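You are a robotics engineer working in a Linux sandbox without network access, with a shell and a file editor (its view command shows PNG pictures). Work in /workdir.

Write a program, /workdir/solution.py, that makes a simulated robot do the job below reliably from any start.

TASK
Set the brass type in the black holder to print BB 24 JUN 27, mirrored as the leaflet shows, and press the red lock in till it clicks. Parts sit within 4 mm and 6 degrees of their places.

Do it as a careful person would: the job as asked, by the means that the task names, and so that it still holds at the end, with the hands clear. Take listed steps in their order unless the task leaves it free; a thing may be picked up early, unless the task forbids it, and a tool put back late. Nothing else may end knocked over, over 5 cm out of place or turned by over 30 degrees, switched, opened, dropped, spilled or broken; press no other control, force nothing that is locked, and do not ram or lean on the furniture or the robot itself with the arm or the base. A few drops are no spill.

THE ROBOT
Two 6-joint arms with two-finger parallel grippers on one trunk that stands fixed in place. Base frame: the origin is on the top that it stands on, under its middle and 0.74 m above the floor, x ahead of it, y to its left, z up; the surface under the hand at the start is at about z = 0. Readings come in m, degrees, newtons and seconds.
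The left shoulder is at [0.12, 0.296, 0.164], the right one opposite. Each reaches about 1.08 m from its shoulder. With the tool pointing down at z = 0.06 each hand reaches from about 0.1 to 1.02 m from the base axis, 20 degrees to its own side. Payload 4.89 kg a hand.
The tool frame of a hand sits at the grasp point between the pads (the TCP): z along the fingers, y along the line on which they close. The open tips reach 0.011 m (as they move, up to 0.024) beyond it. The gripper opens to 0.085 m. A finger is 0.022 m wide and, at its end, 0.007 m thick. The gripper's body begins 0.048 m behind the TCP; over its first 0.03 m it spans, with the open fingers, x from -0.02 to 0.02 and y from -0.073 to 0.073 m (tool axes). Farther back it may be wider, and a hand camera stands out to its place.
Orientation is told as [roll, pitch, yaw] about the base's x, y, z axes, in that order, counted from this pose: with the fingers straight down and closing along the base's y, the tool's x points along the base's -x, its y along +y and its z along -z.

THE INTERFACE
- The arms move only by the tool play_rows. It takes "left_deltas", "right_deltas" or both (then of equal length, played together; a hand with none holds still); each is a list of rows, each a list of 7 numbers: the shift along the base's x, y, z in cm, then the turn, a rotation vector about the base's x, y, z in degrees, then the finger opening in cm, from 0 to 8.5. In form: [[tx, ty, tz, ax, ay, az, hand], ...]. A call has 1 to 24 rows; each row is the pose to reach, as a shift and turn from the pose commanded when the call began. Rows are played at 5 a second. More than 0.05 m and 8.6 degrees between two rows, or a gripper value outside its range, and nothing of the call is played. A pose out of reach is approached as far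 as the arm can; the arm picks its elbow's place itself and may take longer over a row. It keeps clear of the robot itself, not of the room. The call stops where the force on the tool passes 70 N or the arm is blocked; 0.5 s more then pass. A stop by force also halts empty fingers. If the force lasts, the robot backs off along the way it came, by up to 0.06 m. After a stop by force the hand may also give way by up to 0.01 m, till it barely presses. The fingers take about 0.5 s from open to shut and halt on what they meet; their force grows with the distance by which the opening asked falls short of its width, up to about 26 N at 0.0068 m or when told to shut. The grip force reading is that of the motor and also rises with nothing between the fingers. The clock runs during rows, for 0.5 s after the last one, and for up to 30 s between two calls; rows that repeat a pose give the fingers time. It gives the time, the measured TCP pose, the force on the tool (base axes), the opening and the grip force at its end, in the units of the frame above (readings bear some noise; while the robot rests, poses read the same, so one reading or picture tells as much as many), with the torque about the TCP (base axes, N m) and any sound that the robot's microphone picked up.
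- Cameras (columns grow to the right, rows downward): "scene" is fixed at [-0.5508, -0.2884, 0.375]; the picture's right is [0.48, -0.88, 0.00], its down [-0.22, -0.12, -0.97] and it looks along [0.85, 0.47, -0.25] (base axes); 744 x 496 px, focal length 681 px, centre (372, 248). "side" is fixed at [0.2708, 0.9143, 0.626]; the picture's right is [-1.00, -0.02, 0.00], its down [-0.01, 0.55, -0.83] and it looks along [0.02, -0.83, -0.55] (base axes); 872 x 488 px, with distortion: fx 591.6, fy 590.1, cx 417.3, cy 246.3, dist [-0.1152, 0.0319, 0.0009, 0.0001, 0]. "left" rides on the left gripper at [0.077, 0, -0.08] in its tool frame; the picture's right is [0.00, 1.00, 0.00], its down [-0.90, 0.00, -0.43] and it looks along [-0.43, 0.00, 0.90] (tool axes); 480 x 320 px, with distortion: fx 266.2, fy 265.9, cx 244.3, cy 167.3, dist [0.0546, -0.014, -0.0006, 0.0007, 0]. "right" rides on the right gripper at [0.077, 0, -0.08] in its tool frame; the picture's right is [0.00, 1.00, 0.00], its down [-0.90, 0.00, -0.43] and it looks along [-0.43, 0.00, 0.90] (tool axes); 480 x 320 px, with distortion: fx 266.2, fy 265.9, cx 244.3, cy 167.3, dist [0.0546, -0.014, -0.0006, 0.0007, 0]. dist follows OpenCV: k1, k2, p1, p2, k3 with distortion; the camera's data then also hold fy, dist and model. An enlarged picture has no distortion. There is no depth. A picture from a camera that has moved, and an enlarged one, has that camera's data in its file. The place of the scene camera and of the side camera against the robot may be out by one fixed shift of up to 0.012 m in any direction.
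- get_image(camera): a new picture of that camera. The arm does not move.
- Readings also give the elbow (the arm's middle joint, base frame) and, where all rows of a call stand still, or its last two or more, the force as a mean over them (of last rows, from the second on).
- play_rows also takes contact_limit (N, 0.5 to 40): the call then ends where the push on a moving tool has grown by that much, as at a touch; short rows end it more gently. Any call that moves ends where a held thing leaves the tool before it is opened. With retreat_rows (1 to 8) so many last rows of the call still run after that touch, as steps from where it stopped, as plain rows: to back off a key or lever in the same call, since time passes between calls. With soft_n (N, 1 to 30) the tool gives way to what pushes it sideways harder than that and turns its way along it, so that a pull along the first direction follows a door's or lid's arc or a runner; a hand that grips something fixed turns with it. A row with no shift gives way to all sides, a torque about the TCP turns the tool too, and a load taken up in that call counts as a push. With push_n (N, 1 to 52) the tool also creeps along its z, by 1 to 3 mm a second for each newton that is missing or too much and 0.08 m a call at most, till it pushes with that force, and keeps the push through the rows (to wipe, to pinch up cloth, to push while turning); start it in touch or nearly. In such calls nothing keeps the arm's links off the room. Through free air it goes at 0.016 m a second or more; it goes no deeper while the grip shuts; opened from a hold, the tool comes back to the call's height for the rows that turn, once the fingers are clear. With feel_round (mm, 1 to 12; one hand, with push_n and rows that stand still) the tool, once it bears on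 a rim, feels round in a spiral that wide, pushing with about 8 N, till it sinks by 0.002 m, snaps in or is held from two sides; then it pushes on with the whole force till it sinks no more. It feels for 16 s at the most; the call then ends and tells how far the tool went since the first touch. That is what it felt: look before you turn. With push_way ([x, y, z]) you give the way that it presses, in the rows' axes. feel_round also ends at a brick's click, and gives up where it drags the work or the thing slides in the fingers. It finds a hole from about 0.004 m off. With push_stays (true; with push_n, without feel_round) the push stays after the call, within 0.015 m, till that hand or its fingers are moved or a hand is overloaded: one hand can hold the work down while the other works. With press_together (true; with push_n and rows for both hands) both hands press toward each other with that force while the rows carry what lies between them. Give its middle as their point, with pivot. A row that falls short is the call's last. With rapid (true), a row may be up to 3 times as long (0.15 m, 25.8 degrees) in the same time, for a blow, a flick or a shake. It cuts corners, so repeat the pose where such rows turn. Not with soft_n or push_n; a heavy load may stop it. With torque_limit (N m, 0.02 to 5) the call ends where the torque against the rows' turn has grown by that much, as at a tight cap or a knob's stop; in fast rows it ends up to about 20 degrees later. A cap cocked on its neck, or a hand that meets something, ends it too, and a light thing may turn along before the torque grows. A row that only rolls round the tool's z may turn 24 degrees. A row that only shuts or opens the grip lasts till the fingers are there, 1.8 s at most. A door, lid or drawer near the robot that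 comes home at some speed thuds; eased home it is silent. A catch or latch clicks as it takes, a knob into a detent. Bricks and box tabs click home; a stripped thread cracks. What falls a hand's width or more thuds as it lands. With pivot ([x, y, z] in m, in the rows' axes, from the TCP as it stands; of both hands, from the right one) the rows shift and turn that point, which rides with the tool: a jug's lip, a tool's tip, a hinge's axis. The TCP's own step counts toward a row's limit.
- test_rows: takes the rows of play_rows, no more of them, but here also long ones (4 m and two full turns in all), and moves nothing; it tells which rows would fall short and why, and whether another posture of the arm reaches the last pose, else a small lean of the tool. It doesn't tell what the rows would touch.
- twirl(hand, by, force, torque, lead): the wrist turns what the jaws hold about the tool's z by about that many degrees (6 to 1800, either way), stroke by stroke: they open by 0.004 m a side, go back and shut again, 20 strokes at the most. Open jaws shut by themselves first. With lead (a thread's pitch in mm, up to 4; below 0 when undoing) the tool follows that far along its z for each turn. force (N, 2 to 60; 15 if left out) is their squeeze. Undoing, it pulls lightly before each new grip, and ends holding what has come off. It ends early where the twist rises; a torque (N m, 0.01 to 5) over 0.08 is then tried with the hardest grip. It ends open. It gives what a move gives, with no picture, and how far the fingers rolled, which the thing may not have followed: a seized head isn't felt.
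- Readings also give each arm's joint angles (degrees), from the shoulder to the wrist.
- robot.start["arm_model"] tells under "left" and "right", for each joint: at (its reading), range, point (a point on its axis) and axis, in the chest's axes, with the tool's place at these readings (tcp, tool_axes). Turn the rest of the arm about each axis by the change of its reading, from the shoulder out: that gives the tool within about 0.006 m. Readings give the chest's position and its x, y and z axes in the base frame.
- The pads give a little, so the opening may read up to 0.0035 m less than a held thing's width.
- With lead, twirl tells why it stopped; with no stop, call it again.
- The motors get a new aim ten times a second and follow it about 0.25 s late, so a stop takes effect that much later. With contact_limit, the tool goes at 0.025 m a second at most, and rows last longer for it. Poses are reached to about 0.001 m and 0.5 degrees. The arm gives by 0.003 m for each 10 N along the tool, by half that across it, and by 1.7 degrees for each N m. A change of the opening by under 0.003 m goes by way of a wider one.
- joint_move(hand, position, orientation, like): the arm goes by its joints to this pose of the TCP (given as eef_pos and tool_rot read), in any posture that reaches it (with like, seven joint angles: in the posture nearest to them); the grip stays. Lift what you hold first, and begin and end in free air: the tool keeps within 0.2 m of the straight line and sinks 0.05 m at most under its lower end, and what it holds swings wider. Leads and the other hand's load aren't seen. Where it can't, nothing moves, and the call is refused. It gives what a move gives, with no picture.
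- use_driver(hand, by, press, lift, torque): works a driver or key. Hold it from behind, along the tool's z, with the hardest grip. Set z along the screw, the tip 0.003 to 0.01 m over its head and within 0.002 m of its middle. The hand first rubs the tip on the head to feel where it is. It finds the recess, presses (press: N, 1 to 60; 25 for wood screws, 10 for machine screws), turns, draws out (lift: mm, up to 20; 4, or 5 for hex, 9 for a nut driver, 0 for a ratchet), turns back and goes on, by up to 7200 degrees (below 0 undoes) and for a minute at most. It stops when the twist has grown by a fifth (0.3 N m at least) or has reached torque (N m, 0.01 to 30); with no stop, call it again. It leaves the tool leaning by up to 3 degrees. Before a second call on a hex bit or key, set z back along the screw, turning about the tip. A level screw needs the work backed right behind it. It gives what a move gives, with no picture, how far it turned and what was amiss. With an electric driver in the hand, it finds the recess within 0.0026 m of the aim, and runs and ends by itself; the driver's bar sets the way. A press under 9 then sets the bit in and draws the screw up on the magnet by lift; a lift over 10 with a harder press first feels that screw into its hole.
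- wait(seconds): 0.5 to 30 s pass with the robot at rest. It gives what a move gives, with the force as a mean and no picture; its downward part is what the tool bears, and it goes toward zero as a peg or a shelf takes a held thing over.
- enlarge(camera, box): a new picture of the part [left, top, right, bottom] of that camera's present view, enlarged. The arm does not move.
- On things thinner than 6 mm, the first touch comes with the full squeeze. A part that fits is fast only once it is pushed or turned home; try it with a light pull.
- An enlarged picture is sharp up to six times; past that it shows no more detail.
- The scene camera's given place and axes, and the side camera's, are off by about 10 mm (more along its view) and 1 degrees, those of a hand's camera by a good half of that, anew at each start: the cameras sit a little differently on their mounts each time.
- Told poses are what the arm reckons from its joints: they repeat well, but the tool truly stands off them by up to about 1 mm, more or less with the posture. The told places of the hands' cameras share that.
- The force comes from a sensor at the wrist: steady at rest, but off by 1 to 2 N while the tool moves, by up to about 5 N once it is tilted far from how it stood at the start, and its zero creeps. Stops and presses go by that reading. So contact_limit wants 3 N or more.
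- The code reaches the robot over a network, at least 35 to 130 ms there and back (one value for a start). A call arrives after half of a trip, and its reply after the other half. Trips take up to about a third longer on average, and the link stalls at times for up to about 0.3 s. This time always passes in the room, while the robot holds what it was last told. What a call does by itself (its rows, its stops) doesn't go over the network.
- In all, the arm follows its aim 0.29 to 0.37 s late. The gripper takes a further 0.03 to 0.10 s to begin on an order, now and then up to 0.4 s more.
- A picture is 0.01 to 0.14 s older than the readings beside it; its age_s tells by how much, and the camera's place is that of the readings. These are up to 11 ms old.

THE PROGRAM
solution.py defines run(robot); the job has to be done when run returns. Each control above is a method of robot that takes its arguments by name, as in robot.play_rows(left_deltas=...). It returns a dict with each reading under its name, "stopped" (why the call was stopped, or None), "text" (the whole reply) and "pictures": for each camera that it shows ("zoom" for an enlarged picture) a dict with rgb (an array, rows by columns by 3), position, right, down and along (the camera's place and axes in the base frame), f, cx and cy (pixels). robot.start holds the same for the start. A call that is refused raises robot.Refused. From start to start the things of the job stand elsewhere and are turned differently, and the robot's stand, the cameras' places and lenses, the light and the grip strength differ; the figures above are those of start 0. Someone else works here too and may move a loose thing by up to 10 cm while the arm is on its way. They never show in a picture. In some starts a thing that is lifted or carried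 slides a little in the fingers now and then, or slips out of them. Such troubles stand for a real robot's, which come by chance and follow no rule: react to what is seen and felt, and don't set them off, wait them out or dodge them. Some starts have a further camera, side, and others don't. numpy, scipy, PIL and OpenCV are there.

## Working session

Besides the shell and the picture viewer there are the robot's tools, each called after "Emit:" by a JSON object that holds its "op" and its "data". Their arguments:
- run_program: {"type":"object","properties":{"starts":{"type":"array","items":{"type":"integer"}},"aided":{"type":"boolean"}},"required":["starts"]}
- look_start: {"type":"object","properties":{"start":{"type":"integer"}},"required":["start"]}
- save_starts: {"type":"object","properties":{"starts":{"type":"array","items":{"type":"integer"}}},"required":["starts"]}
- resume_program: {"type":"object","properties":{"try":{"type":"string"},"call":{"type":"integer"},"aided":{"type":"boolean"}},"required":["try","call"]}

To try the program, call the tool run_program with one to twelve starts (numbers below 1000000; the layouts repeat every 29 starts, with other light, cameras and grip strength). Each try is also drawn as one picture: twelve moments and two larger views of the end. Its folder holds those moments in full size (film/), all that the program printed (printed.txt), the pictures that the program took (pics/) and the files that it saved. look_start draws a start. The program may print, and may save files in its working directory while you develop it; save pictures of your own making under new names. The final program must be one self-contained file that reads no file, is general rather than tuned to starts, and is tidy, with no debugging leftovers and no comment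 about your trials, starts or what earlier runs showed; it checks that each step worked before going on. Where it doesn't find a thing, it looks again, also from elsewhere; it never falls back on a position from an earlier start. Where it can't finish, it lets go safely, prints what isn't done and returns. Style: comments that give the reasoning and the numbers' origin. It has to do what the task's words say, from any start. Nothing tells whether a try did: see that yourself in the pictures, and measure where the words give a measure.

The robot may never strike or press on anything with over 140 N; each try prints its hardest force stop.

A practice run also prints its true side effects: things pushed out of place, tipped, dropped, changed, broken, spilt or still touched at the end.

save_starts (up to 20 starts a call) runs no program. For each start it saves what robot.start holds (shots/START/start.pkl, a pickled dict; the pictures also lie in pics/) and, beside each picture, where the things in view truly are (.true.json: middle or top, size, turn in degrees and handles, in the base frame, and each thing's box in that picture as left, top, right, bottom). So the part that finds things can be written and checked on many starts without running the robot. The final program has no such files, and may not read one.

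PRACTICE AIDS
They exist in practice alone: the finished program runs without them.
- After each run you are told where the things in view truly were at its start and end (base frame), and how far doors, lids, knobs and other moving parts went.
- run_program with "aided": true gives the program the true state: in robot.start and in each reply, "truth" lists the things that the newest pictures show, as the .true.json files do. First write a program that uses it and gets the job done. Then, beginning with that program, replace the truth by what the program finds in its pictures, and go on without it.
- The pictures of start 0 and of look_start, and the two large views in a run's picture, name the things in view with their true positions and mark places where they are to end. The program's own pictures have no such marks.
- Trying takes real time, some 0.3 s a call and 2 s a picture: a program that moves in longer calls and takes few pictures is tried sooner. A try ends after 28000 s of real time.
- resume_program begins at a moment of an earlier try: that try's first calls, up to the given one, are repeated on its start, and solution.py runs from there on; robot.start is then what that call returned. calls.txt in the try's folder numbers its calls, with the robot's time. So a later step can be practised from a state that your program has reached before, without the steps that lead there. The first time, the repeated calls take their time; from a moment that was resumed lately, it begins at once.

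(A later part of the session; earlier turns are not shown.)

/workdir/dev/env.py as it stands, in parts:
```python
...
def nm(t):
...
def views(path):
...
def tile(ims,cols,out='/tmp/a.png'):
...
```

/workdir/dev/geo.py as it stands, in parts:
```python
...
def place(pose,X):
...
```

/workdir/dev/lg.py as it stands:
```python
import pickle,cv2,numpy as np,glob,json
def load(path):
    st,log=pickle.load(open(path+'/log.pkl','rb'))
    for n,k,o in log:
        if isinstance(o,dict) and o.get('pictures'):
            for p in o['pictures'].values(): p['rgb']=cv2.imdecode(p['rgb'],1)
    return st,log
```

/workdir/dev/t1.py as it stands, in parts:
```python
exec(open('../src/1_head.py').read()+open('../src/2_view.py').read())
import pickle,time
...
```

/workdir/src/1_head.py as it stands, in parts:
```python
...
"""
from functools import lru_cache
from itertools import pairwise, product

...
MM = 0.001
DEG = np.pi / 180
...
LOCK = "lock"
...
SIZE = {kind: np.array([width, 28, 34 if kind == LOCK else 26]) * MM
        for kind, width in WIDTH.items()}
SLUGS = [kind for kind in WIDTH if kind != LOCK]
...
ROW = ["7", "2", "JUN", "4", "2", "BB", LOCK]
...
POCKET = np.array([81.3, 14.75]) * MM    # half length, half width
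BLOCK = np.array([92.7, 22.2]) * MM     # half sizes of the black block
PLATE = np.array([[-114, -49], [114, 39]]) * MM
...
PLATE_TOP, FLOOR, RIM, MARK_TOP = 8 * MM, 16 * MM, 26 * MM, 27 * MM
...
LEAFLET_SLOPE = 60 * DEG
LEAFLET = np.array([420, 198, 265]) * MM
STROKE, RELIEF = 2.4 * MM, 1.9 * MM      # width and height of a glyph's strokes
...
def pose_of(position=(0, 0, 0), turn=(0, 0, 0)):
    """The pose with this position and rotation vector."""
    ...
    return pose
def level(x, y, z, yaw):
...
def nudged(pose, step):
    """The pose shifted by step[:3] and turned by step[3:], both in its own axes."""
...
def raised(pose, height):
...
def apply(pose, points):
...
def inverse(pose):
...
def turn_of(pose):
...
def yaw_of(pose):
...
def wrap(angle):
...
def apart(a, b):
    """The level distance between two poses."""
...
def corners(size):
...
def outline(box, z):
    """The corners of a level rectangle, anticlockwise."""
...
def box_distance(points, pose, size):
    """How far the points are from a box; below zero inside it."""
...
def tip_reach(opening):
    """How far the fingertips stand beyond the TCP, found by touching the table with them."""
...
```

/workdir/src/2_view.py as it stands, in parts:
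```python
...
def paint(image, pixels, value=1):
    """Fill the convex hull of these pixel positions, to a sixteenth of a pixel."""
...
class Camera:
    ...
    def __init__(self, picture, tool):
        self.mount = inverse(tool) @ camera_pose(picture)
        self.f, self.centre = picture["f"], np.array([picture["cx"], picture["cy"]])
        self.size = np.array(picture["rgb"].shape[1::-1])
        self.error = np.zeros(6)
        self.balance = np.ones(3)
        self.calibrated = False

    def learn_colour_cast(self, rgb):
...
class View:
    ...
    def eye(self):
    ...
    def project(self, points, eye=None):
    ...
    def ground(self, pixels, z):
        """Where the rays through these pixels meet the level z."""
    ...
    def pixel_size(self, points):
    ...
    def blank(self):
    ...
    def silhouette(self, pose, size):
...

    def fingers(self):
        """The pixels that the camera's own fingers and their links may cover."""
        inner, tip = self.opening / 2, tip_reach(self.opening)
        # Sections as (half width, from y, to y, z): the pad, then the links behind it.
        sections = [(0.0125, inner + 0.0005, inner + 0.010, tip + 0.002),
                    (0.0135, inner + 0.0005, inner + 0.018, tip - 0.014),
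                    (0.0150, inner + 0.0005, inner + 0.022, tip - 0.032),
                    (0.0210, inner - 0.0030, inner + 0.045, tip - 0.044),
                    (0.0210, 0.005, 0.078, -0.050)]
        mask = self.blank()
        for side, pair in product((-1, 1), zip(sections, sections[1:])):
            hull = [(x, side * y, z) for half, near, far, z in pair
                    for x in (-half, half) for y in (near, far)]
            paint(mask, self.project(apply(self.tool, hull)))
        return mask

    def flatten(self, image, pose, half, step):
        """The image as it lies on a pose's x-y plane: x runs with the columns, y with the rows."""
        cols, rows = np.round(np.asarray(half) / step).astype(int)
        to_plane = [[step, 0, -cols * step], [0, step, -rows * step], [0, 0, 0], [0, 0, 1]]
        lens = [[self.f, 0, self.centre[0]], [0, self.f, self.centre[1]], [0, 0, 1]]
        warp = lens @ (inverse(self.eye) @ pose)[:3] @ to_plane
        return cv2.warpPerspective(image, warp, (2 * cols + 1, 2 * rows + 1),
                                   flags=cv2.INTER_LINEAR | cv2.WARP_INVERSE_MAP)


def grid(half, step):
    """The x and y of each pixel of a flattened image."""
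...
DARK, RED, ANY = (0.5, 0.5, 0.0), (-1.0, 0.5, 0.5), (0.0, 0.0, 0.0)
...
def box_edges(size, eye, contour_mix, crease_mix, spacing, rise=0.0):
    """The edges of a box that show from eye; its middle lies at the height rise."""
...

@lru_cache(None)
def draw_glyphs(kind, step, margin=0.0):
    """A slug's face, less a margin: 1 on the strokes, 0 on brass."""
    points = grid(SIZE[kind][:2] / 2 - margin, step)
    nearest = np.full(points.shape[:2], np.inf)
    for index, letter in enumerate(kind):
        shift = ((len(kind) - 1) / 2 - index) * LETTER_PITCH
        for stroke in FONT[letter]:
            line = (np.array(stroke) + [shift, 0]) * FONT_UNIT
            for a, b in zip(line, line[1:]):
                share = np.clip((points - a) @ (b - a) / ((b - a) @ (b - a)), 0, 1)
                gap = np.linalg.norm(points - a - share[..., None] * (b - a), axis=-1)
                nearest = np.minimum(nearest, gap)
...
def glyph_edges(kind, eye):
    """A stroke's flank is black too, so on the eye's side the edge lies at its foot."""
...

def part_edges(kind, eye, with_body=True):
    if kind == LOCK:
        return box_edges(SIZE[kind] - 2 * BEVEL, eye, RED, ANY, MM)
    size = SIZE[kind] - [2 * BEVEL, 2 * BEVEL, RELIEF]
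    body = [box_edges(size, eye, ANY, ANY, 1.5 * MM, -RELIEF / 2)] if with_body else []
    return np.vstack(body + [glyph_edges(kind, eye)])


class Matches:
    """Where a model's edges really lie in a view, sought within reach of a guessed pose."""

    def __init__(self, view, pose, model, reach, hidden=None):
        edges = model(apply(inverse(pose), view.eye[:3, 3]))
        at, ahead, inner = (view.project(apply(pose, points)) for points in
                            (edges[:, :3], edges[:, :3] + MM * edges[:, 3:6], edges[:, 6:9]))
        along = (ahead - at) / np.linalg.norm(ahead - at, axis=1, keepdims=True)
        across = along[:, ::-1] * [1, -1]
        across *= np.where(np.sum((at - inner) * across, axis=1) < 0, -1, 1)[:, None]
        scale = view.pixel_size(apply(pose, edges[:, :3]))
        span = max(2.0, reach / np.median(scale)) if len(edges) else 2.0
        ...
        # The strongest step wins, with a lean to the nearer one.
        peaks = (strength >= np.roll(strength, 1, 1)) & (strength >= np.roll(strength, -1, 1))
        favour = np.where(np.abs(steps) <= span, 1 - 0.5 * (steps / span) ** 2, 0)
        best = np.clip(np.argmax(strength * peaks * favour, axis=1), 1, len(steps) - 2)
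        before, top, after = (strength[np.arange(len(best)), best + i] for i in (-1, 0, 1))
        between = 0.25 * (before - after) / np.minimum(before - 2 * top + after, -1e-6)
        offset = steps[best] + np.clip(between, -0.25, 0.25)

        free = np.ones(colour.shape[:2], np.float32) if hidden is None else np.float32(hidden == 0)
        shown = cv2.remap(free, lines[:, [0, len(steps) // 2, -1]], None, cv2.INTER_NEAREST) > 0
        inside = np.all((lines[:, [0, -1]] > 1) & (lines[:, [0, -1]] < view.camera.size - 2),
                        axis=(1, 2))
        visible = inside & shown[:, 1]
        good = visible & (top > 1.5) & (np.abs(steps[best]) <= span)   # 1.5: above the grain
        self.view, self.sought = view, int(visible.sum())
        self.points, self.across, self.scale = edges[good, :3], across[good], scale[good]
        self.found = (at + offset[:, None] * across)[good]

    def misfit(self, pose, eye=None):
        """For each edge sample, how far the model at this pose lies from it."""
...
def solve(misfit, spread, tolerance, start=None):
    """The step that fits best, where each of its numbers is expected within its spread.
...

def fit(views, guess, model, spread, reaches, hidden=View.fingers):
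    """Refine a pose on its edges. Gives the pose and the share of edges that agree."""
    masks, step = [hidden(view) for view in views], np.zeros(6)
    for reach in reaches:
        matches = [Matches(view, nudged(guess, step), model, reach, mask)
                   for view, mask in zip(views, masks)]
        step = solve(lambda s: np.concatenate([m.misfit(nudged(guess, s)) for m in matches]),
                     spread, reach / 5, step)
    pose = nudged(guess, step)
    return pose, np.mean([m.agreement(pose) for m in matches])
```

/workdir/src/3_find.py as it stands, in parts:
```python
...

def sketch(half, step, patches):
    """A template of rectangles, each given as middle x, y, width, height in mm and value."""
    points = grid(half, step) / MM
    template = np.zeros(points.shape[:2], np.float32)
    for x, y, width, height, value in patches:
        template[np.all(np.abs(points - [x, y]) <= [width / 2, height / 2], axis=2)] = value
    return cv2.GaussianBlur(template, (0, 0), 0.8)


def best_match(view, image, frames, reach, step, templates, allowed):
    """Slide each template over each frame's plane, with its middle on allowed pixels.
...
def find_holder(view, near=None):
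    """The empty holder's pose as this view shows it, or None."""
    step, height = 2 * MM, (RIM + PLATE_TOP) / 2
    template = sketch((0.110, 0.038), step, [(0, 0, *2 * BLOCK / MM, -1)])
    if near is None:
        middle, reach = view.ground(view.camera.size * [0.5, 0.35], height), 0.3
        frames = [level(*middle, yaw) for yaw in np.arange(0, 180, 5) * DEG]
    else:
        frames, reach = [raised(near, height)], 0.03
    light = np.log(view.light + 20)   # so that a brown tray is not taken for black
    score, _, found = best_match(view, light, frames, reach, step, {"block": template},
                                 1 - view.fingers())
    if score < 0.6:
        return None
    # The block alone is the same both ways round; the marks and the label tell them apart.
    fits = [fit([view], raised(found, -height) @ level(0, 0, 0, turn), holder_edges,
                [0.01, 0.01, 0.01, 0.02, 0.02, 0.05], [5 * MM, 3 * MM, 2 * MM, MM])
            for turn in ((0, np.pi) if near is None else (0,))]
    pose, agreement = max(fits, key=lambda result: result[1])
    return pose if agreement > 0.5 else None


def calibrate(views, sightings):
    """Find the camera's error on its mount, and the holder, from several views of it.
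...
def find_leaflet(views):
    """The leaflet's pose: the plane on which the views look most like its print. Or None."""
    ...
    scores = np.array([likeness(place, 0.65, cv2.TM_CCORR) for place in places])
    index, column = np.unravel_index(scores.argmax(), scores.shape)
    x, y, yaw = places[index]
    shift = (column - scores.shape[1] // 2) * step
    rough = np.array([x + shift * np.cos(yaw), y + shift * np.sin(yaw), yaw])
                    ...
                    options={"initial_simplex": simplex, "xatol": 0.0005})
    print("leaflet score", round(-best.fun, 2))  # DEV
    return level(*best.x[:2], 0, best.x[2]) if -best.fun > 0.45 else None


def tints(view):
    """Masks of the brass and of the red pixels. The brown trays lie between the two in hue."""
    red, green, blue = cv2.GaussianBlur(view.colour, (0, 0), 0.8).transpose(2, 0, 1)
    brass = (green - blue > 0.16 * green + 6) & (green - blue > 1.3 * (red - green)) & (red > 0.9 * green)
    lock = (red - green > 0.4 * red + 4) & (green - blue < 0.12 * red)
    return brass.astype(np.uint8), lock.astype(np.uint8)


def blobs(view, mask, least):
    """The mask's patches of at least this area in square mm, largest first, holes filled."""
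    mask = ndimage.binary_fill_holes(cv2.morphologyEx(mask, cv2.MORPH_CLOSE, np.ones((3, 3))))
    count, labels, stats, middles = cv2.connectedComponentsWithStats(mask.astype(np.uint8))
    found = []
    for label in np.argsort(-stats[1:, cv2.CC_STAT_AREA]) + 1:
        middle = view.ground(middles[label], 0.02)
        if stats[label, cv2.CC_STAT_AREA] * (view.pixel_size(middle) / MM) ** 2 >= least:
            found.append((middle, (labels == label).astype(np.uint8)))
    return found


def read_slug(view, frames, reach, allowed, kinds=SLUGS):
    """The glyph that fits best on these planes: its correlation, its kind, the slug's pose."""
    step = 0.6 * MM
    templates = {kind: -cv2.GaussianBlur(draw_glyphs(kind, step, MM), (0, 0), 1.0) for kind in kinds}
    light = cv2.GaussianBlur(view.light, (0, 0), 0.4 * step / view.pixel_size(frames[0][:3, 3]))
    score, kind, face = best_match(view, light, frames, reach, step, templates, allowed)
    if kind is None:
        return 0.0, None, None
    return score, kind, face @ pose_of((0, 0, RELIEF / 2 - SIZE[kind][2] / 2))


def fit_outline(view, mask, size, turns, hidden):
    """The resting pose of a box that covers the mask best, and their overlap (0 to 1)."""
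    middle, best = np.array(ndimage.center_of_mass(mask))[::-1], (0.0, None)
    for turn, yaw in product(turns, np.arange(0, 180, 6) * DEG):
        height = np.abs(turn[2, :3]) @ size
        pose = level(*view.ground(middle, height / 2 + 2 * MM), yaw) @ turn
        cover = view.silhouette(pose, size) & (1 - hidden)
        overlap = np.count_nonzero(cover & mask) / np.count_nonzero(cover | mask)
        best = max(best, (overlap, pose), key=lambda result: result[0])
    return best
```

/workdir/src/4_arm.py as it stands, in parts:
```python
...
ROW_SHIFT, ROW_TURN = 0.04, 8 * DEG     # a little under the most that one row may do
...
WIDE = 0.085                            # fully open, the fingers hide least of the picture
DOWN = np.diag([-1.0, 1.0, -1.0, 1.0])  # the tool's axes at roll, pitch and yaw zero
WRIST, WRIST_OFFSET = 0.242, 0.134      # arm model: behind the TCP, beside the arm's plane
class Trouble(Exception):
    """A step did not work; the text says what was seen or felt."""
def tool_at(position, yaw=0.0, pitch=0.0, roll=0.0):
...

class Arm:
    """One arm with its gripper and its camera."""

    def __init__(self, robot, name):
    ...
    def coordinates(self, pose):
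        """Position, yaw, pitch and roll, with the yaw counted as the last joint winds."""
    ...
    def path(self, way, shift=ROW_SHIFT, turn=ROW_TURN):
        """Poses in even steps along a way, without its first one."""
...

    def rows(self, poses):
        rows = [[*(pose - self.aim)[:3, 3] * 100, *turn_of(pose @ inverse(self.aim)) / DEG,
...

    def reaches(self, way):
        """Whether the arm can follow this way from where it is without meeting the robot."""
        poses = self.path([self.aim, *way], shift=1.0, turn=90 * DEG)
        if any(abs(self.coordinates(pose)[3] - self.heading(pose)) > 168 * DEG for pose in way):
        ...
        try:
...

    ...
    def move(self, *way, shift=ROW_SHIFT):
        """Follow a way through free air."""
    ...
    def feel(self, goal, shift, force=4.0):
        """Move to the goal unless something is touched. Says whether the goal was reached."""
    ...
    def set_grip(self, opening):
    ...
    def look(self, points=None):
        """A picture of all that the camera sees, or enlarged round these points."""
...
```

```bash
cd /workdir && python3 - <<'E'
s=open('src/3_find.py').read()
s=s.replace('''    pose, agreement = max(fits, key=lambda result: result[1])
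    return pose if agreement > 0.5 else None''','''    pose, agreement = max(fits, key=lambda result: result[1])
    print("holder", round(score, 2), [round(float(f[1]), 2) for f in fits])  # DEV
    whole = view.shows(apply(pose, outline([-BLOCK, BLOCK], RIM)))
    return pose if whole and agreement > 0.5 else None''')
s=s.replace('''    print("leaflet score", round(-best.fun, 2))  # DEV\n''','')
open('src/3_find.py','w').write(s)
s=open('src/2_view.py').read()
s=s.replace('''    def flatten(self''','''    def shows(self, points):
        """Whether all these points lie in the picture and clear of the fingers."""
        cols, rows = self.project(points).round().astype(int).T
        inside = (cols >= 0) & (rows >= 0) & (cols < self.rgb.shape[1]) & (rows < self.rgb.shape[0])
        return bool(inside.all() and not self.fingers()[rows, cols].any())

    def flatten(self''')
open('src/2_view.py','w').write(s)
E
cat >> dev/env.py <<'E'
def things(v):
    T=v.truth;return T['things'] if isinstance(T,dict) else T
def alltruth(V):
    return list({(t['name'],tuple(t['centre'])):t for v in V for t in things(v)}.values())
E
cat > dev/d1.py <<'E'
exec(open('/workdir/dev/env.py').read())
out=[];pr=print;print=lambda *a:out.append(a[1:])
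for r in sorted(glob.glob('/workdir/runs/013_*'))+['/workdir/runs/010_start4']:
    V=views(r);W=[v for v in V if v.wide]
    for h in('right','left'):
        w=[v for v in W if v.hand==h];out.clear()
        H=[find_holder(v) for v in (w[0],w[3])]
        L=find_leaflet(w[:2])
        t=[t for t in alltruth(V) if t['name']=='leaflet'][0];D=inverse(level(*t['centre'][:2],0,t['yaw']*DEG)@pose_of((0,-.1015,0)))@(L if L is not None else np.eye(4))
        pr(r[-8:],h,[None if p is None else (*(p[:3,3]*1000).round().astype(int).tolist(),round(yaw_of(p)/DEG)) for p in H],out,'leaf',(D[:2,3]*1000).round(),round(yaw_of(D)/DEG,1))
E
python3 dev/d1.py
cat > dev/d2.py <<'E'
exec(open('/workdir/dev/env.py').read())
ims=[];S=[]
for r in sorted(glob.glob('/workdir/runs/013_*')):
    V=views(r);TH=[t for t in alltruth(V) if nm(t) in SIZE]
    for v in V:
        if v.wide:continue
        t=min(TH,key=lambda t:np.linalg.norm(v.project(t['centre'])-[240,160]));k=nm(t);t0=time.time()
        br,rd=tints(v);hid=v.fingers();B=blobs(v,(rd if k==LOCK else br)&(1-hid),150)
        im=v.rgb[:,:,::-1].copy()
        for m,c in((br,(0,255,0)),(rd,(255,0,0))):cv2.drawContours(im,cv2.findContours(m,1,1)[0],-1,c)
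        if not B: print(r[-8:],k,'no blob');ims.append(im);continue
        c,m=min(B,key=lambda b:np.linalg.norm(b[0][:2]-t['centre'][:2]))
        if k==LOCK: sc,P=fit_outline(v,m,SIZE[k],[np.eye(4)],hid);kk=k;sc2=0
        else:
            fr=[level(*c[:2],.027,y) for y in np.arange(0,360,6)*DEG]
            sc,kk,P=read_slug(v,fr,.02,m);sc2,k2,_=read_slug(v,fr,.02,m,[x for x in SLUGS if x!=k])
        P2,ag=fit([v],P,lambda e:part_edges(kk,e),[.004,.004,.004,.01,.01,.1],[2*MM,1.5*MM,MM])
        e=wrap(yaw_of(P2)-t['yaw']*DEG)/DEG
        if k==LOCK:e=(e+90)%180-90
        if kk!=k or sc<.8 or abs(e)>3 or ag<.75 or sc-sc2<.08 or k==LOCK:
            print(r[-8:],v.hand,k,kk,round(sc,2),round(sc2,2),'ag',round(ag,2),((P2[:3,3]-t['centre'])*1000).round(),round(e,1),round(time.time()-t0,2));ims.append(im)
        S.append((sc,ag))
print(len(S),np.percentile(S,[5,50],axis=0))
tile([cv2.resize(i,(300,200)) for i in ims[:24]],6)
E
python3 dev/d2.py
```

```text
3_start1 right [(282, -49, -10, -89), (273, -49, -7, -89)] [(0.92, [0.46, 0.85]), (0.9, [0.61, 0.83])] leaf [-1.  3.] 0.1
3_start1 left [(268, -41, 0, -90), (268, -44, 0, -90)] [(0.95, [0.42, 0.72]), (0.9, [0.51, 0.81])] leaf [-9. -5.] -0.5
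_start13 right [(322, 4, 3, -90), (324, 5, 5, -90)] [(0.92, [0.52, 0.95]), (0.84, [0.44, 0.93])] leaf [-6.  1.] -0.3
_start13 left [(317, 2, 10, -89), (324, 4, 10, -89)] [(0.9, [0.59, 0.97]), (0.85, [0.37, 0.92])] leaf [-6.  2.] 0.6
_start17 right [(322, 104, -6, -90), None] [(0.94, [0.49, 0.93]), (0.64, [0.46, 0.71])] leaf [-2. -7.] 0.4
_start17 left [(327, 95, -6, -90), None] [(0.94, [0.38, 0.85]), (0.88, [0.47, 0.8])] leaf [ 6. -0.] 0.1
_start24 right [(323, 1, 0, -89), (321, 2, 2, -90)] [(0.93, [0.59, 0.92]), (0.83, [0.4, 0.9])] leaf [-3. -1.] 0.4
_start24 left [(333, 0, -5, -89), (333, 2, -10, -89)] [(0.92, [0.58, 0.89]), (0.86, [0.49, 0.83])] leaf [-2.  6.] 1.4
_start28 right [(227, -45, -3, -90), (225, -44, 0, -90)] [(0.91, [0.6, 0.76]), (0.88, [0.64, 0.71])] leaf [-7.  1.] -0.1
_start28 left [(221, -46, 6, -90), (221, -59, 2, 89)] [(0.91, [0.69, 0.81]), (0.87, [0.64, 0.63])] leaf [-4.  0.] -0.6
3_start6 right [(328, -103, 7, -90), None] [(0.9, [0.59, 0.92]), (0.91, [0.53, 0.84])] leaf [ 5. 11.] -0.7
3_start6 left [(334, -101, -9, -90), None] [(0.95, [0.6, 0.86]), (0.87, [0.56, 0.78])] leaf [-2.  7.] 0.9
0_start4 right [(321, -52, -6, -90), (318, -51, -6, -90)] [(0.94, [0.45, 0.85]), (0.81, [0.61, 0.81])] leaf [ 2. -6.] 0.9
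0_start4 left [(328, -50, 4, -90), (332, -51, 7, -90)] [(0.91, [0.55, 0.71]), (0.89, [0.51, 0.8])] leaf [-3. 10.] 0.4
3_start1 right lock lock 0.7 0 ag 0.46 [ 5. -2.  3.] -2.1 0.02
_start13 right lock lock 0.57 0 ag 0.03 [ 1. 13.  2.] -14.4 0.02
_start13 left 2 2 0.9 0.68 ag 0.69 [-5.  3.  9.] 1.4 0.19
_start13 left lock lock 0.69 0 ag 0.24 [-1. -3.  9.] 1.2 0.02
_start17 left lock lock 0.64 0 ag 0.25 [ 1. -5.  4.] 17.9 0.03
_start24 left lock lock 0.66 0 ag 0.3 [5. 1. 1.] 13.5 0.03
_start28 right lock lock 0.8 0 ag 0.78 [2. 5. 0.] -0.5 0.03
_start28 left 4 4 0.96 0.43 ag 0.73 [-2.  0.  0.] -0.7 0.21
3_start6 right JUN 4 0.64 0.64 ag 0.31 [ 32. -10.   0.] -179.0 0.2
3_start6 right lock lock 0.88 0 ag 0.84 [ 5. -1.  4.] 0.7 0.03
84 [[0.68883065 0.33199079]
 [0.92356217 0.8973666 ]]
```

View /tmp/a.png

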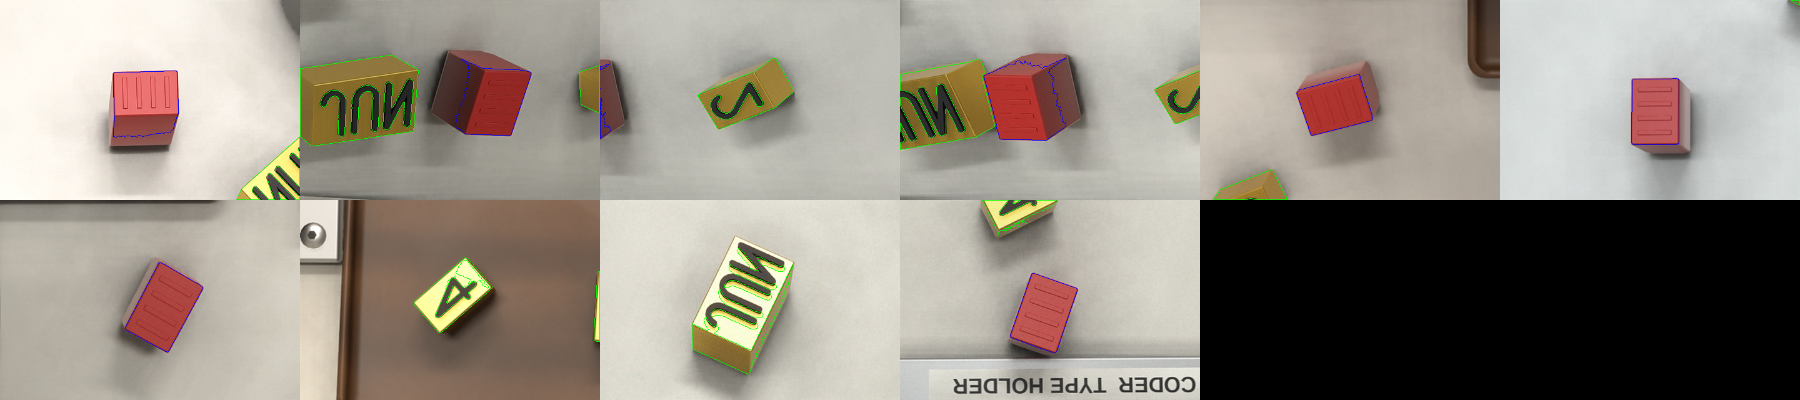

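```bash
cd /workdir && python3 - <<'E'
s=open('src/3_find.py').read()
a=s.index('def tints(view):')
s=s[:a]+'''def tints(view):
    """Masks of the brass and of the red pixels. The brown trays lie between the two in hue."""
    red, green, blue = cv2.GaussianBlur(view.colour, (0, 0), 0.8).transpose(2, 0, 1)
    yellow = green - blue
    brass = (yellow > 0.11 * green + 6) & (yellow > 1.3 * (red - green)) & (red > 0.9 * green)
    scarlet = (red - green > 0.36 * red + 4) & (yellow < 0.1 * red)
    return brass.astype(np.uint8), scarlet.astype(np.uint8)


def bare_table(view):
    """A mask of what is light and grey."""
    light, colour = view.light, view.colour
    grey = np.abs(colour[..., 0] - colour[..., 2]) < 0.15 * light
    return (grey & (light > 0.5 * np.percentile(light, 75))).astype(np.uint8)


def widened(view, mask, margin):
    """The mask grown by about this much on the table."""
    pixels = margin * view.f / view.eye[2, 3]
    return (cv2.distanceTransform(1 - mask, cv2.DIST_L2, 3) <= max(pixels, 1)).astype(np.uint8)


def blobs(view, mask, least=100 * MM ** 2):
    """The mask's patches, largest first: each as its outline on the table and its own mask.

    The least area is under a quarter of the smallest face of a part.
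    """
    rings = cv2.findContours(widened(view, mask, MM), cv2.RETR_EXTERNAL, cv2.CHAIN_APPROX_SIMPLE)[0]
    found = []
    for ring in sorted(rings, key=cv2.contourArea, reverse=True):
        blob = paint(view.blank(), ring[:, 0])
        points = view.ground(cv2.convexHull(ring)[:, 0], 0.02)
        if np.count_nonzero(blob & mask) * view.pixel_size(points).mean() ** 2 >= least:
            found.append((points, blob))
    return found


def match_face(view, kinds, frames, reach, allowed):
    """The top face that fits best on these planes: its score, its kind and its part's pose."""
    step = 0.6 * MM
    if kinds == [LOCK]:   # the lock's sides mirror the table, so its top is the reddest
        image = view.colour @ np.float32([1, -0.5, -0.5])
        templates = {LOCK: sketch(SIZE[LOCK][:2] / 2 + 3 * MM, step, [(0, 0, *SIZE[LOCK][:2] / MM, 1)])}
    else:
        image = view.light
        templates = {kind: -cv2.GaussianBlur(draw_glyphs(kind, step, MM), (0, 0), 1) for kind in kinds}
    image = cv2.GaussianBlur(image, (0, 0), 0.4 * step / view.pixel_size(frames[0][:3, 3]))
    score, kind, face = best_match(view, image, frames, reach, step, templates, allowed)
    return score, kind, kind and face @ pose_of((0, 0, -face_height(kind)))


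def face_height(kind):
    """From a part's middle to where its top seems to be: halfway up a slug's strokes."""
    return SIZE[kind][2] / 2 - (kind != LOCK) * RELIEF / 2


STANDING = [4 * MM, 4 * MM, 3 * MM, 0.3 * DEG, 0.3 * DEG, 5 * DEG]   # spread of a standing part


def fit_part(view, kind, guess, spread, hidden):
    """Refine a part's pose. Gives it and the share of its edges that agree."""
    return fit(view, guess, partial(part_edges, kind), spread,
               [2 * MM, 1.4 * MM, 0.8 * MM, 0.6 * MM], hidden)


def find_parts(view, hidden, floor):
    """The upright parts in an enlarged view, as kinds and poses; floor gives their level."""
    found = []
    for mask, kinds in zip(tints(view), (SLUGS, [LOCK])):
        mask &= 1 - hidden
        while patches := blobs(view, mask):
            points, blob = patches[0]
            middle, reach = points.mean(axis=0), np.ptp(points, axis=0).max() / 2 + 0.01
            z = floor(middle) + SIZE[kinds[0]][2] / 2 + face_height(kinds[0])
            frames = [level(*middle[:2], z, yaw) for yaw in np.arange(0, 360, 6) * DEG]
            score, kind, pose = match_face(view, kinds, frames, min(reach, 0.06),
                                           widened(view, blob, 4 * MM) & (1 - hidden))
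            explained = blob
            if score > 0.72:   # the right glyph scores about 0.9, the likest wrong one up to 0.7
                pose, agreement = fit_part(view, kind, pose, STANDING, hidden)
                cover = widened(view, view.silhouette(pose, SIZE[kind]), 2 * MM)
                if agreement > 0.45 and (cover & blob & mask).any():
                    found.append(Part(kind, pose))
                    explained = cover
            mask &= 1 - explained
    return found


def refind(view, kind, guess, spread, hidden, reach=8 * MM):
    """A part's pose near the guess, or None where the view doesn't show it there."""
    frames = [guess @ level(0, 0, face_height(kind), turn * spread[5]) for turn in (0, -1, 1)]
    score, found, pose = match_face(view, [LOCK] if kind == LOCK else SLUGS, frames, reach, 1 - hidden)
    if score < 0.6 or found != kind:
        print("  refind", kind, "score", round(score, 2), found)  # DEV
        return None
    pose, agreement = fit_part(view, kind, pose, spread, hidden)
    print("  refind", kind, round(score, 2), round(agreement, 2), fmt(inverse(guess) @ pose))  # DEV
    return pose if agreement > 0.4 else None
'''
s=s.replace('''    if near is None:
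        middle, reach = view.ground(view.camera.size * [0.5, 0.35], height), 0.3
        frames = [level(*middle, yaw) for yaw in np.arange(0, 180, 5) * DEG]
    else:
        frames, reach = [raised(near, height)], 0.03
''','''    if near is None:
        middle, reach = view.ground(view.camera.size * [0.5, 0.35], height), 0.3
        frames = [level(*middle, yaw) for yaw in np.arange(0, 180, 5) * DEG]
    else:
        frames, reach = [level(*near[:2, 3], height, yaw_of(near))], 0.04
''')
s=s.replace('''    fits = [fit([view], raised(found, -height) @ level(0, 0, 0, turn), holder_edges,
                [0.01, 0.01, 0.01, 0.02, 0.02, 0.05], [5 * MM, 3 * MM, 2 * MM, MM])
            for turn in ((0, np.pi) if near is None else (0,))]''','''    fits = [fit(view, found @ level(0, 0, -height, turn), holder_edges,
                [0.01, 0.01, 0.01, 0.02, 0.02, 0.05], [5 * MM, 3 * MM, 2 * MM, MM], view.fingers())
            for turn in (0, np.pi)]''')
s=s.replace('''    print("holder", round(score, 2), [round(float(f[1]), 2) for f in fits])  # DEV\n''','')
s=s.replace('''def sketch(half''','''@dataclass(eq=False)
class Part:
    kind: str
    pose: np.ndarray


def sketch(half''')
open('src/3_find.py','w').write(s)

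s=open('src/2_view.py').read()
a=s.index('def fit(views')
s=s[:a]+'''def fit(view, guess, model, spread, reaches, hidden):
    """Refine a pose on its edges. Gives the pose and the share of edges that agree."""
    step = np.zeros(6)
    for reach in reaches:
        matches = Matches(view, nudged(guess, step), model, reach, hidden)
        step = solve(lambda s: matches.misfit(nudged(guess, s)), spread, reach / 5, step)
    pose = nudged(guess, step)
    return pose, matches.agreement(pose)
'''
a=s.index('    def fingers(self):');b=s.index('    def shows(self')
s=s[:a]+'''    def fingers(self):
        """The pixels that the camera's own fingers and their links may cover."""
        mask = self.blank()
        for finger in finger_sections(self.opening, 1.5 * MM):
            for pair in pairwise(finger):
                paint(mask, self.project(apply(self.tool, np.vstack(pair))))
        return mask

'''+s[b:]
s=s.replace('def part_edges(kind, eye, with_body=True):','def part_edges(kind, eye):')
s=s.replace('''    body = [box_edges(size, eye, ANY, ANY, 1.5 * MM, -RELIEF / 2)] if with_body else []
    return np.vstack(body + [glyph_edges(kind, eye)])''','''    return np.vstack([box_edges(size, eye, ANY, ANY, 1.5 * MM, -RELIEF / 2), glyph_edges(kind, eye)])''')
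s=s.replace('def __init__(self, view, pose, model, reach, hidden=None):','def __init__(self, view, pose, model, reach, hidden):')
s=s.replace('''        free = np.ones(colour.shape[:2], np.float32) if hidden is None else np.float32(hidden == 0)
        shown = cv2.remap(free, lines[:, [0, len(steps) // 2, -1]], None, cv2.INTER_NEAREST) > 0
''','''        shown = cv2.remap(1 - hidden, lines[:, [len(steps) // 2]], None, cv2.INTER_NEAREST) > 0
''').replace('visible = inside & shown[:, 1]','visible = inside & shown[:, 0]')
s=s.replace("        self.calibrated = False\n","")
open('src/2_view.py','w').write(s)

s=open('src/1_head.py').read()
s=s.replace('from functools import lru_cache\n','from dataclasses import dataclass\nfrom functools import lru_cache, partial\n')
s+='''

def finger_sections(opening, padding=0.0):
    """For each finger, the corners of its cross sections from tip to palm, in tool axes."""
    inner, tip = opening / 2 / MM, tip_reach(opening) / MM
    # Half width, inner y, outer y and z in mm, as the side camera shows the gripper.
    sections = [(11, inner, inner + 8, tip + padding / MM), (12, inner, inner + 14, tip - 14),
                (13.5, inner, inner + 19, tip - 32), (19.5, inner - 3, inner + 40, tip - 44),
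                (20, 5, 73, -48), (20, 5, 73, -78)]
    pad = padding / MM
    return np.array([[[(x * (half + pad), side * y, z) for x in (-1, 1) for y in (near, far + pad)]
                      for half, near, far, z in sections] for side in (-1, 1)]) * MM


def fmt(pose):  # DEV
    return (pose[:3, 3] * 1000).round(2).tolist(), (turn_of(pose) / DEG).round(2).tolist()  # DEV
'''
open('src/1_head.py','w').write(s)

s=open('src/4_arm.py').read()
s=s.replace('poses = self.path([self.aim, *way], shift=1.0, turn=90 * DEG)','poses = self.path([self.aim, *way], shift=0.5, turn=50 * DEG)')
s=s.replace('''    def rows(self, poses):''','''    def hull(self, pose, opening):
        """Balls, as rows of x, y, z and radius, that take in the hand and the wrist."""
        heading = self.heading(pose)
        across = np.array([-np.sin(heading), np.cos(heading), 0])
        back = np.cross(across, pose[:3, 2])
        knuckle = apply(pose, (0, 0, -WRIST)) + 0.1 * back / np.linalg.norm(back)
        hand = hand_balls(opening)
        return np.vstack([np.column_stack([apply(pose, hand[:, :3]), hand[:, 3]]),
                          [*knuckle, 0.06], [*(knuckle + self.side * 0.127 * across), 0.06]])

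    def rows(self, poses):''')
s=s.replace('''class Arm:''','''@lru_cache(None)
def hand_balls(opening):
    """The hand in tool axes: points on the fingers, then the camera, palm and wrist."""
    points = [np.linspace(left, right, 5) for finger in finger_sections(opening)
              for pair in pairwise(finger) for section in np.linspace(*pair, 3)
              for left, right in (section[[0, 2]], section[[1, 3]])]
    balls = [(0.082, 0, -0.088, 0.027), (0.05, 0, -0.1, 0.015), (0, 0, -WRIST, 0.062)]
    balls += [(0, 0, z, 0.044) for z in (-0.11, -0.14, -0.17, -0.2)]
    return np.vstack([np.pad(np.vstack(points), [(0, 0), (0, 1)]), balls])


class Arm:''')
open('src/4_arm.py','w').write(s)
E
cat > src/5_bench.py <<'E'


# ---------------------------------------------------------------------------------------
# What is known of the table, and ways over it
# ---------------------------------------------------------------------------------------

CARRY = 0.095   # TCP height at which a held part clears the slugs in the holder by 1 cm
HIGH = 0.34     # TCP height at which the fingers clear the leaflet by 5 cm

# The robot's camera mast with its foot and bracket. The robot's own checks leave the
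# hand cameras out, so it is kept clear of here.
MAST = [(pose_of((0, 0, 0.043)), (0.092, 0.092, 0.086)),
        (pose_of((-0.026, 0, 0.095)), (0.19, 0.056, 0.022)),
        (pose_of((-0.06, 0, 0.45)), (0.16, 0.04, 0.7))]

# A map of the table before the robot: its middle, half sizes and cell size.
MAP = level(0.32, 0, 0, 0), (0.22, 0.36), 5 * MM

# The turns that bring each face of a part down, the upright one first.
FACES = [pose_of(turn=np.array(turn) * DEG) for turn in
         [(0, 0, 0), (90, 0, 0), (-90, 0, 0), (0, 90, 0), (0, -90, 0), (180, 0, 0)]]


@dataclass
class Grip:
    tool: np.ndarray   # in the part's frame
    width: float
    plain: bool        # from straight above and across the 28 mm, as the pocket needs it

    @property
    def opening(self):
        return round(self.width + 9 * MM, 4)   # parts may stand as little as 16 mm apart


def face_down(tool):
    """The most upright way to set a part down from this grip, leaning 50 degrees at most."""
    return next(face for face in FACES if (face @ tool)[2, 2] < -np.cos(51 * DEG))


def grips(part):
    """All the ways to take a part as it lies, each with the lean that it takes."""
    face = max(FACES, key=lambda face: face[2, :3] @ part.pose[2, :3])
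    size = np.abs(face[:3, :3]) @ SIZE[part.kind]
    for pitch, quarter in product(np.array([0, 15, -15, 30, -30, 45, -45]) * DEG, range(4)):
        plain = face is FACES[0] and pitch == 0 and quarter % 2 == 0
        # In the pocket the 22 mm wide fingers must not overlap the part set before.
        along = max(0, 11.5 * MM - size[0] / 2) * plain
        # 12.5 mm under the top the tips stay above the pocket's rim and the trays' rims.
        tips = max(size[2] - 12.5 * MM, (4 + 11 * abs(np.sin(pitch))) * MM) - size[2] / 2
        width = size[1 - quarter % 2]
        tool = tool_at((along, 0, tips), quarter * 90 * DEG, pitch) @ pose_of((0, 0, -tip_reach(width)))
        yield Grip(inverse(face) @ tool, width, plain), abs(pitch)


class Bench:
    """The things on the table, as last seen."""

    def __init__(self):
        self.holder = self.leaflet = None
        self.loose, self.placed = [], {}   # placed: by index in the row
        self.bare = np.zeros(grid(*MAP[1:]).shape[:2], np.uint8)

    @property
    def parts(self):
        return self.loose + list(self.placed.values())

    def note(self, part):
        """Take in a sighting. It replaces what stood there, or the oldest of its kind."""
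        self.loose = [other for other in self.loose if apart(other.pose, part.pose) > 12 * MM]
        self.loose.append(part)
        alike = [other for other in self.parts if other.kind == part.kind]
        if len(alike) > max(1, ROW.count(part.kind)):
            self.loose.remove(alike[0])

    def floor(self, point):
        """The level under a point: the pocket's floor, else between table and tray floor."""
        local = apply(inverse(self.holder), point)
        return FLOOR if np.all(np.abs(local[:2]) < BLOCK) else TRAY_FLOOR / 2

    def leaflet_corners(self):
        width, depth, height = LEAFLET
        section = [(0, 0), (height / np.tan(LEAFLET_SLOPE), height), (depth, 0)]
        return apply(self.leaflet, [(x, y, z) for x in (-width / 2, width / 2) for y, z in section])

    def hidden(self, view, parts):
        """The pixels that the fingers, the leaflet or these parts take up."""
        mask = paint(view.fingers(), view.project(self.leaflet_corners()))
        for part in parts:
            mask |= view.silhouette(part.pose, SIZE[part.kind] + 3 * MM)
        return mask

    def clearance(self, balls, ignore=None):
        """The least distance of these balls from anything but the part to ignore."""
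        points, radii = balls[:, :3], balls[:, 3]
        # The leaflet and the mast are known to some 4 mm, the rest to a millimetre.
        x, y, z = apply(inverse(self.leaflet), points).T
        front = z * np.cos(LEAFLET_SLOPE) - y * np.sin(LEAFLET_SLOPE)
        leaflet = np.max([front, np.abs(x) - LEAFLET[0] / 2, y - LEAFLET[1], z - LEAFLET[2]], axis=0)
        gaps = [z, leaflet - 4 * MM] + [box_distance(points, *box) - 4 * MM for box in MAST]
        boxes = [(self.holder, (*2 * BLOCK, 2 * MARK_TOP)), (self.holder, (*-2 * PLATE[0], 2 * PLATE_TOP))]
        boxes += [(part.pose, SIZE[part.kind]) for part in self.parts if part is not ignore]
        return np.min(np.array(gaps + [box_distance(points, *box) for box in boxes]) - radii)

    def room(self, arm, way, opening, ignore=None, load=None):
        """The clearance of a hand along a way; load is points that ride with the tool."""
        balls = []
        for pose in arm.path(way, shift=0.012):
            balls.append(arm.hull(pose, opening))
            if load is not None:
                balls.append(np.pad(apply(pose, load), [(0, 0), (0, 1)]))
        return self.clearance(np.vstack(balls), ignore)

    def route(self, arm, goal, opening, load=None, then=()):
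        """The lowest clear way to the goal, from which the arm can go on as told; or None.

        It leads straight there, or turns the hand over the holder, where there is most room.
        """
        def over(pose, height, place=None):
            moved = raised(pose, max(0, height - pose[2, 3]))
            if place is not None:
                moved[:2, 3] = place[:2, 3]
            return moved

        for height in (CARRY, 0.2, HIGH):
            up, down = over(arm.aim, height), over(goal, height)
            middle = [over(pose, height, self.holder) for pose in (arm.aim, goal)]
            for way in ([up, down, goal], [up, *middle, down, goal], [up, middle[1], down, goal]):
                if self.room(arm, way, opening, load=load) > 2 * MM and arm.reaches([*way, *then]):
                    return way
        return None

    def free_spots(self, near):
        """Places on the bare table with room for a part and the fingers, the best first."""
        middle, half, step = MAP
        points = apply(middle, np.pad(grid(half, step), [(0, 0), (0, 0), (0, 1)]))[::4, ::4]
        bare = cv2.distanceTransform(np.pad(self.bare, 1), cv2.DIST_L2, 3)[1:-1, 1:-1] * step
        spots = [point for point in points[bare[::4, ::4] > 0.034]   # the longest slug needs 26 mm
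                 if self.clearance(np.array([[*point[:2], 0.04, 0]])) > 0.035]
        # Near the holder both arms reach straight down.
        return sorted(spots, key=lambda point: np.linalg.norm(point[:2] - self.holder[:2, 3])
                      + 0.3 * np.linalg.norm(point[:2] - near[:2, 3]))
E
cat > src/6_job.py <<'E'


# ---------------------------------------------------------------------------------------
# The job
# ---------------------------------------------------------------------------------------

# The pocket is 4.6 mm longer than the row. Gaps of 0.4 mm leave the lock 2.2 mm to go in.
GAP = 0.4 * MM
PLACES = [sum(SIZE[kind][0] + GAP for kind in ROW[:index + 1]) - SIZE[ROW[index]][0] / 2 - POCKET[0]
          for index in range(len(ROW))]
PLACES[-1] = POCKET[0] - 0.6 * MM - SIZE[LOCK][0] / 2   # where the lock's catch holds it

# Poses to search the table from, as x, y to the arm's own side, pitch in degrees. The first
# three take in that arm's half; the others see past the fingers, the leaflet and the mast.
OUTLOOKS = [(0.32, 0.16, 30), (0.38, 0.27, 0), (0.34, 0.02, 5),
            (0.40, 0.36, 32), (0.28, 0.02, 32), (0.52, 0.42, 0), (0.52, 0.22, 10), (0.42, 0.10, 20)]


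class Job:
    def __init__(self, robot):
        self.arms = [Arm(robot, "right"), Arm(robot, "left")]
        self.arm = None    # the one at work; the other is parked
        self.bench = Bench()
        self.load = None   # what the hand holds: a Part with its pose in tool axes
        self.clicked = False

    # ----- Getting about -----

    def park(self, arm):
        """Out to the arm's own side, where it leaves the other all the table."""
        spot = tool_at((0.38, arm.side * 0.56, HIGH + 0.02))
        if arm is self.arm and self.bench.leaflet is not None:
            self.go(spot)
        else:
            arm.move(raised(arm.aim, max(0, HIGH - arm.aim[2, 3])), spot)

    def use(self, arm):
        if self.arm not in (None, arm):
            self.park(self.arm)
        self.arm = arm

    def way_to(self, goal, then=()):
        load = self.load and apply(self.load.pose, corners(SIZE[self.load.kind]))
        return self.bench.route(self.arm, goal, self.arm.grip or round(self.arm.opening, 3), load, then)

    def follow(self, way):
        self.arm.move(*way, shift=0.025 if self.load else ROW_SHIFT)
        self.check_hold()

    def go(self, goal):
        way = self.way_to(goal)
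        if way is None:
            raise Trouble(f"no clear way for the {self.arm.name} hand")
        self.follow(way)

    def check_hold(self):
        if self.load and self.arm.opening < 10 * MM:
            kind, self.load = self.load.kind, None
            raise Trouble(f"{kind} slipped out of the fingers")

    # ----- Looking -----

    def prepare(self):
        """Calibrate each hand's camera and let it search its half of the table."""
        for arm in self.arms:
            arm.move(raised(arm.aim, max(0, HIGH - arm.aim[2, 3])))
        self.park(self.arms[1])
        for arm in self.arms:
            self.use(arm)
            self.find_fixtures()
            for outlook in OUTLOOKS[:3]:
                self.scan_from(*outlook)

    def find_fixtures(self):
        """Find the holder and the leaflet, and calibrate this hand's camera on the holder."""
        arm, bench, overviews = self.arm, self.bench, []
        for x, y in [(0.30, 0), (0.30, 0.1), (0.24, -0.1), (0.38, -0.1), (0.36, 0.2)]:
            for pitch in (-15, 12):
                arm.move(tool_at((x, y * arm.side, HIGH + 0.02), 0, pitch * DEG))
                overviews.append(arm.look())
            holder = find_holder(overviews[-1])
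            leaflet = find_leaflet(overviews[-2:]) if bench.leaflet is None else bench.leaflet
            if holder is None or leaflet is None:
                continue
            bench.holder, bench.leaflet = holder, leaflet
            if self.calibrate_camera():
                # With the camera's true place the same pictures tell the leaflet's better.
                better = find_leaflet(overviews[-2:])
                bench.leaflet = leaflet if better is None else better
                print("leaflet", fmt(bench.leaflet @ pose_of((0, 0.1015, 0))))  # DEV
                return
        raise Trouble("the holder or the leaflet was not found")

    def calibrate_camera(self):
        """Three yaws tell a camera's shift from the holder's, two distances its tilt."""
        arm, bench = self.arm, self.bench
        plate = apply(bench.holder, outline(PLATE + [[-0.02], [0.02]], PLATE_TOP))
        views, sightings = [], []
        for yaw, distance in [(0, 0.34), (0, 0.2), (90, 0.25), (90, 0.36), (-90, 0.36), (-90, 0.25)]:
            # The holder is to show 12 degrees above the picture's middle, clear of the fingers.
            tool = tool_at((0, 0, 0), yaw * DEG)
            eye = tool @ arm.camera.mount @ pose_of(turn=(12 * DEG, 0, 0))
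            tool[:3, 3] = bench.holder[:3, 3] - apply(eye, (0, 0, distance))
            way = self.way_to(tool)
            if way is not None:
                self.follow(way)
                view = arm.look(plate)
                sighting = find_holder(view, bench.holder)
                if sighting is not None:
                    views.append(view)
                    sightings.append(sighting)
        print("calibration views", len(views))  # DEV
        if len(views) < 4:
            return False
        holder, agreement = calibrate(views, sightings)
        print("calibrated", arm.name, round(agreement, 2), fmt(holder), fmt(nudged(np.eye(4), arm.camera.error)))  # DEV
        if agreement < 0.8:
            arm.camera.error = np.zeros(6)
            return False
        bench.holder = holder
        return True

    def scan_from(self, x, y, pitch):
        way = self.way_to(tool_at((x, y * self.arm.side, HIGH), 0, pitch * DEG))
        if way is not None:
            self.follow(way)
            self.scan()

    def scan(self):
        """Note the bare table, and read each patch of brass or red that is not yet known."""
        arm, bench = self.arm, self.bench
        wide = arm.look()
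        bench.bare |= wide.flatten(bare_table(wide) & (1 - bench.hidden(wide, [])), *MAP)
        unread = np.bitwise_or(*tints(wide))
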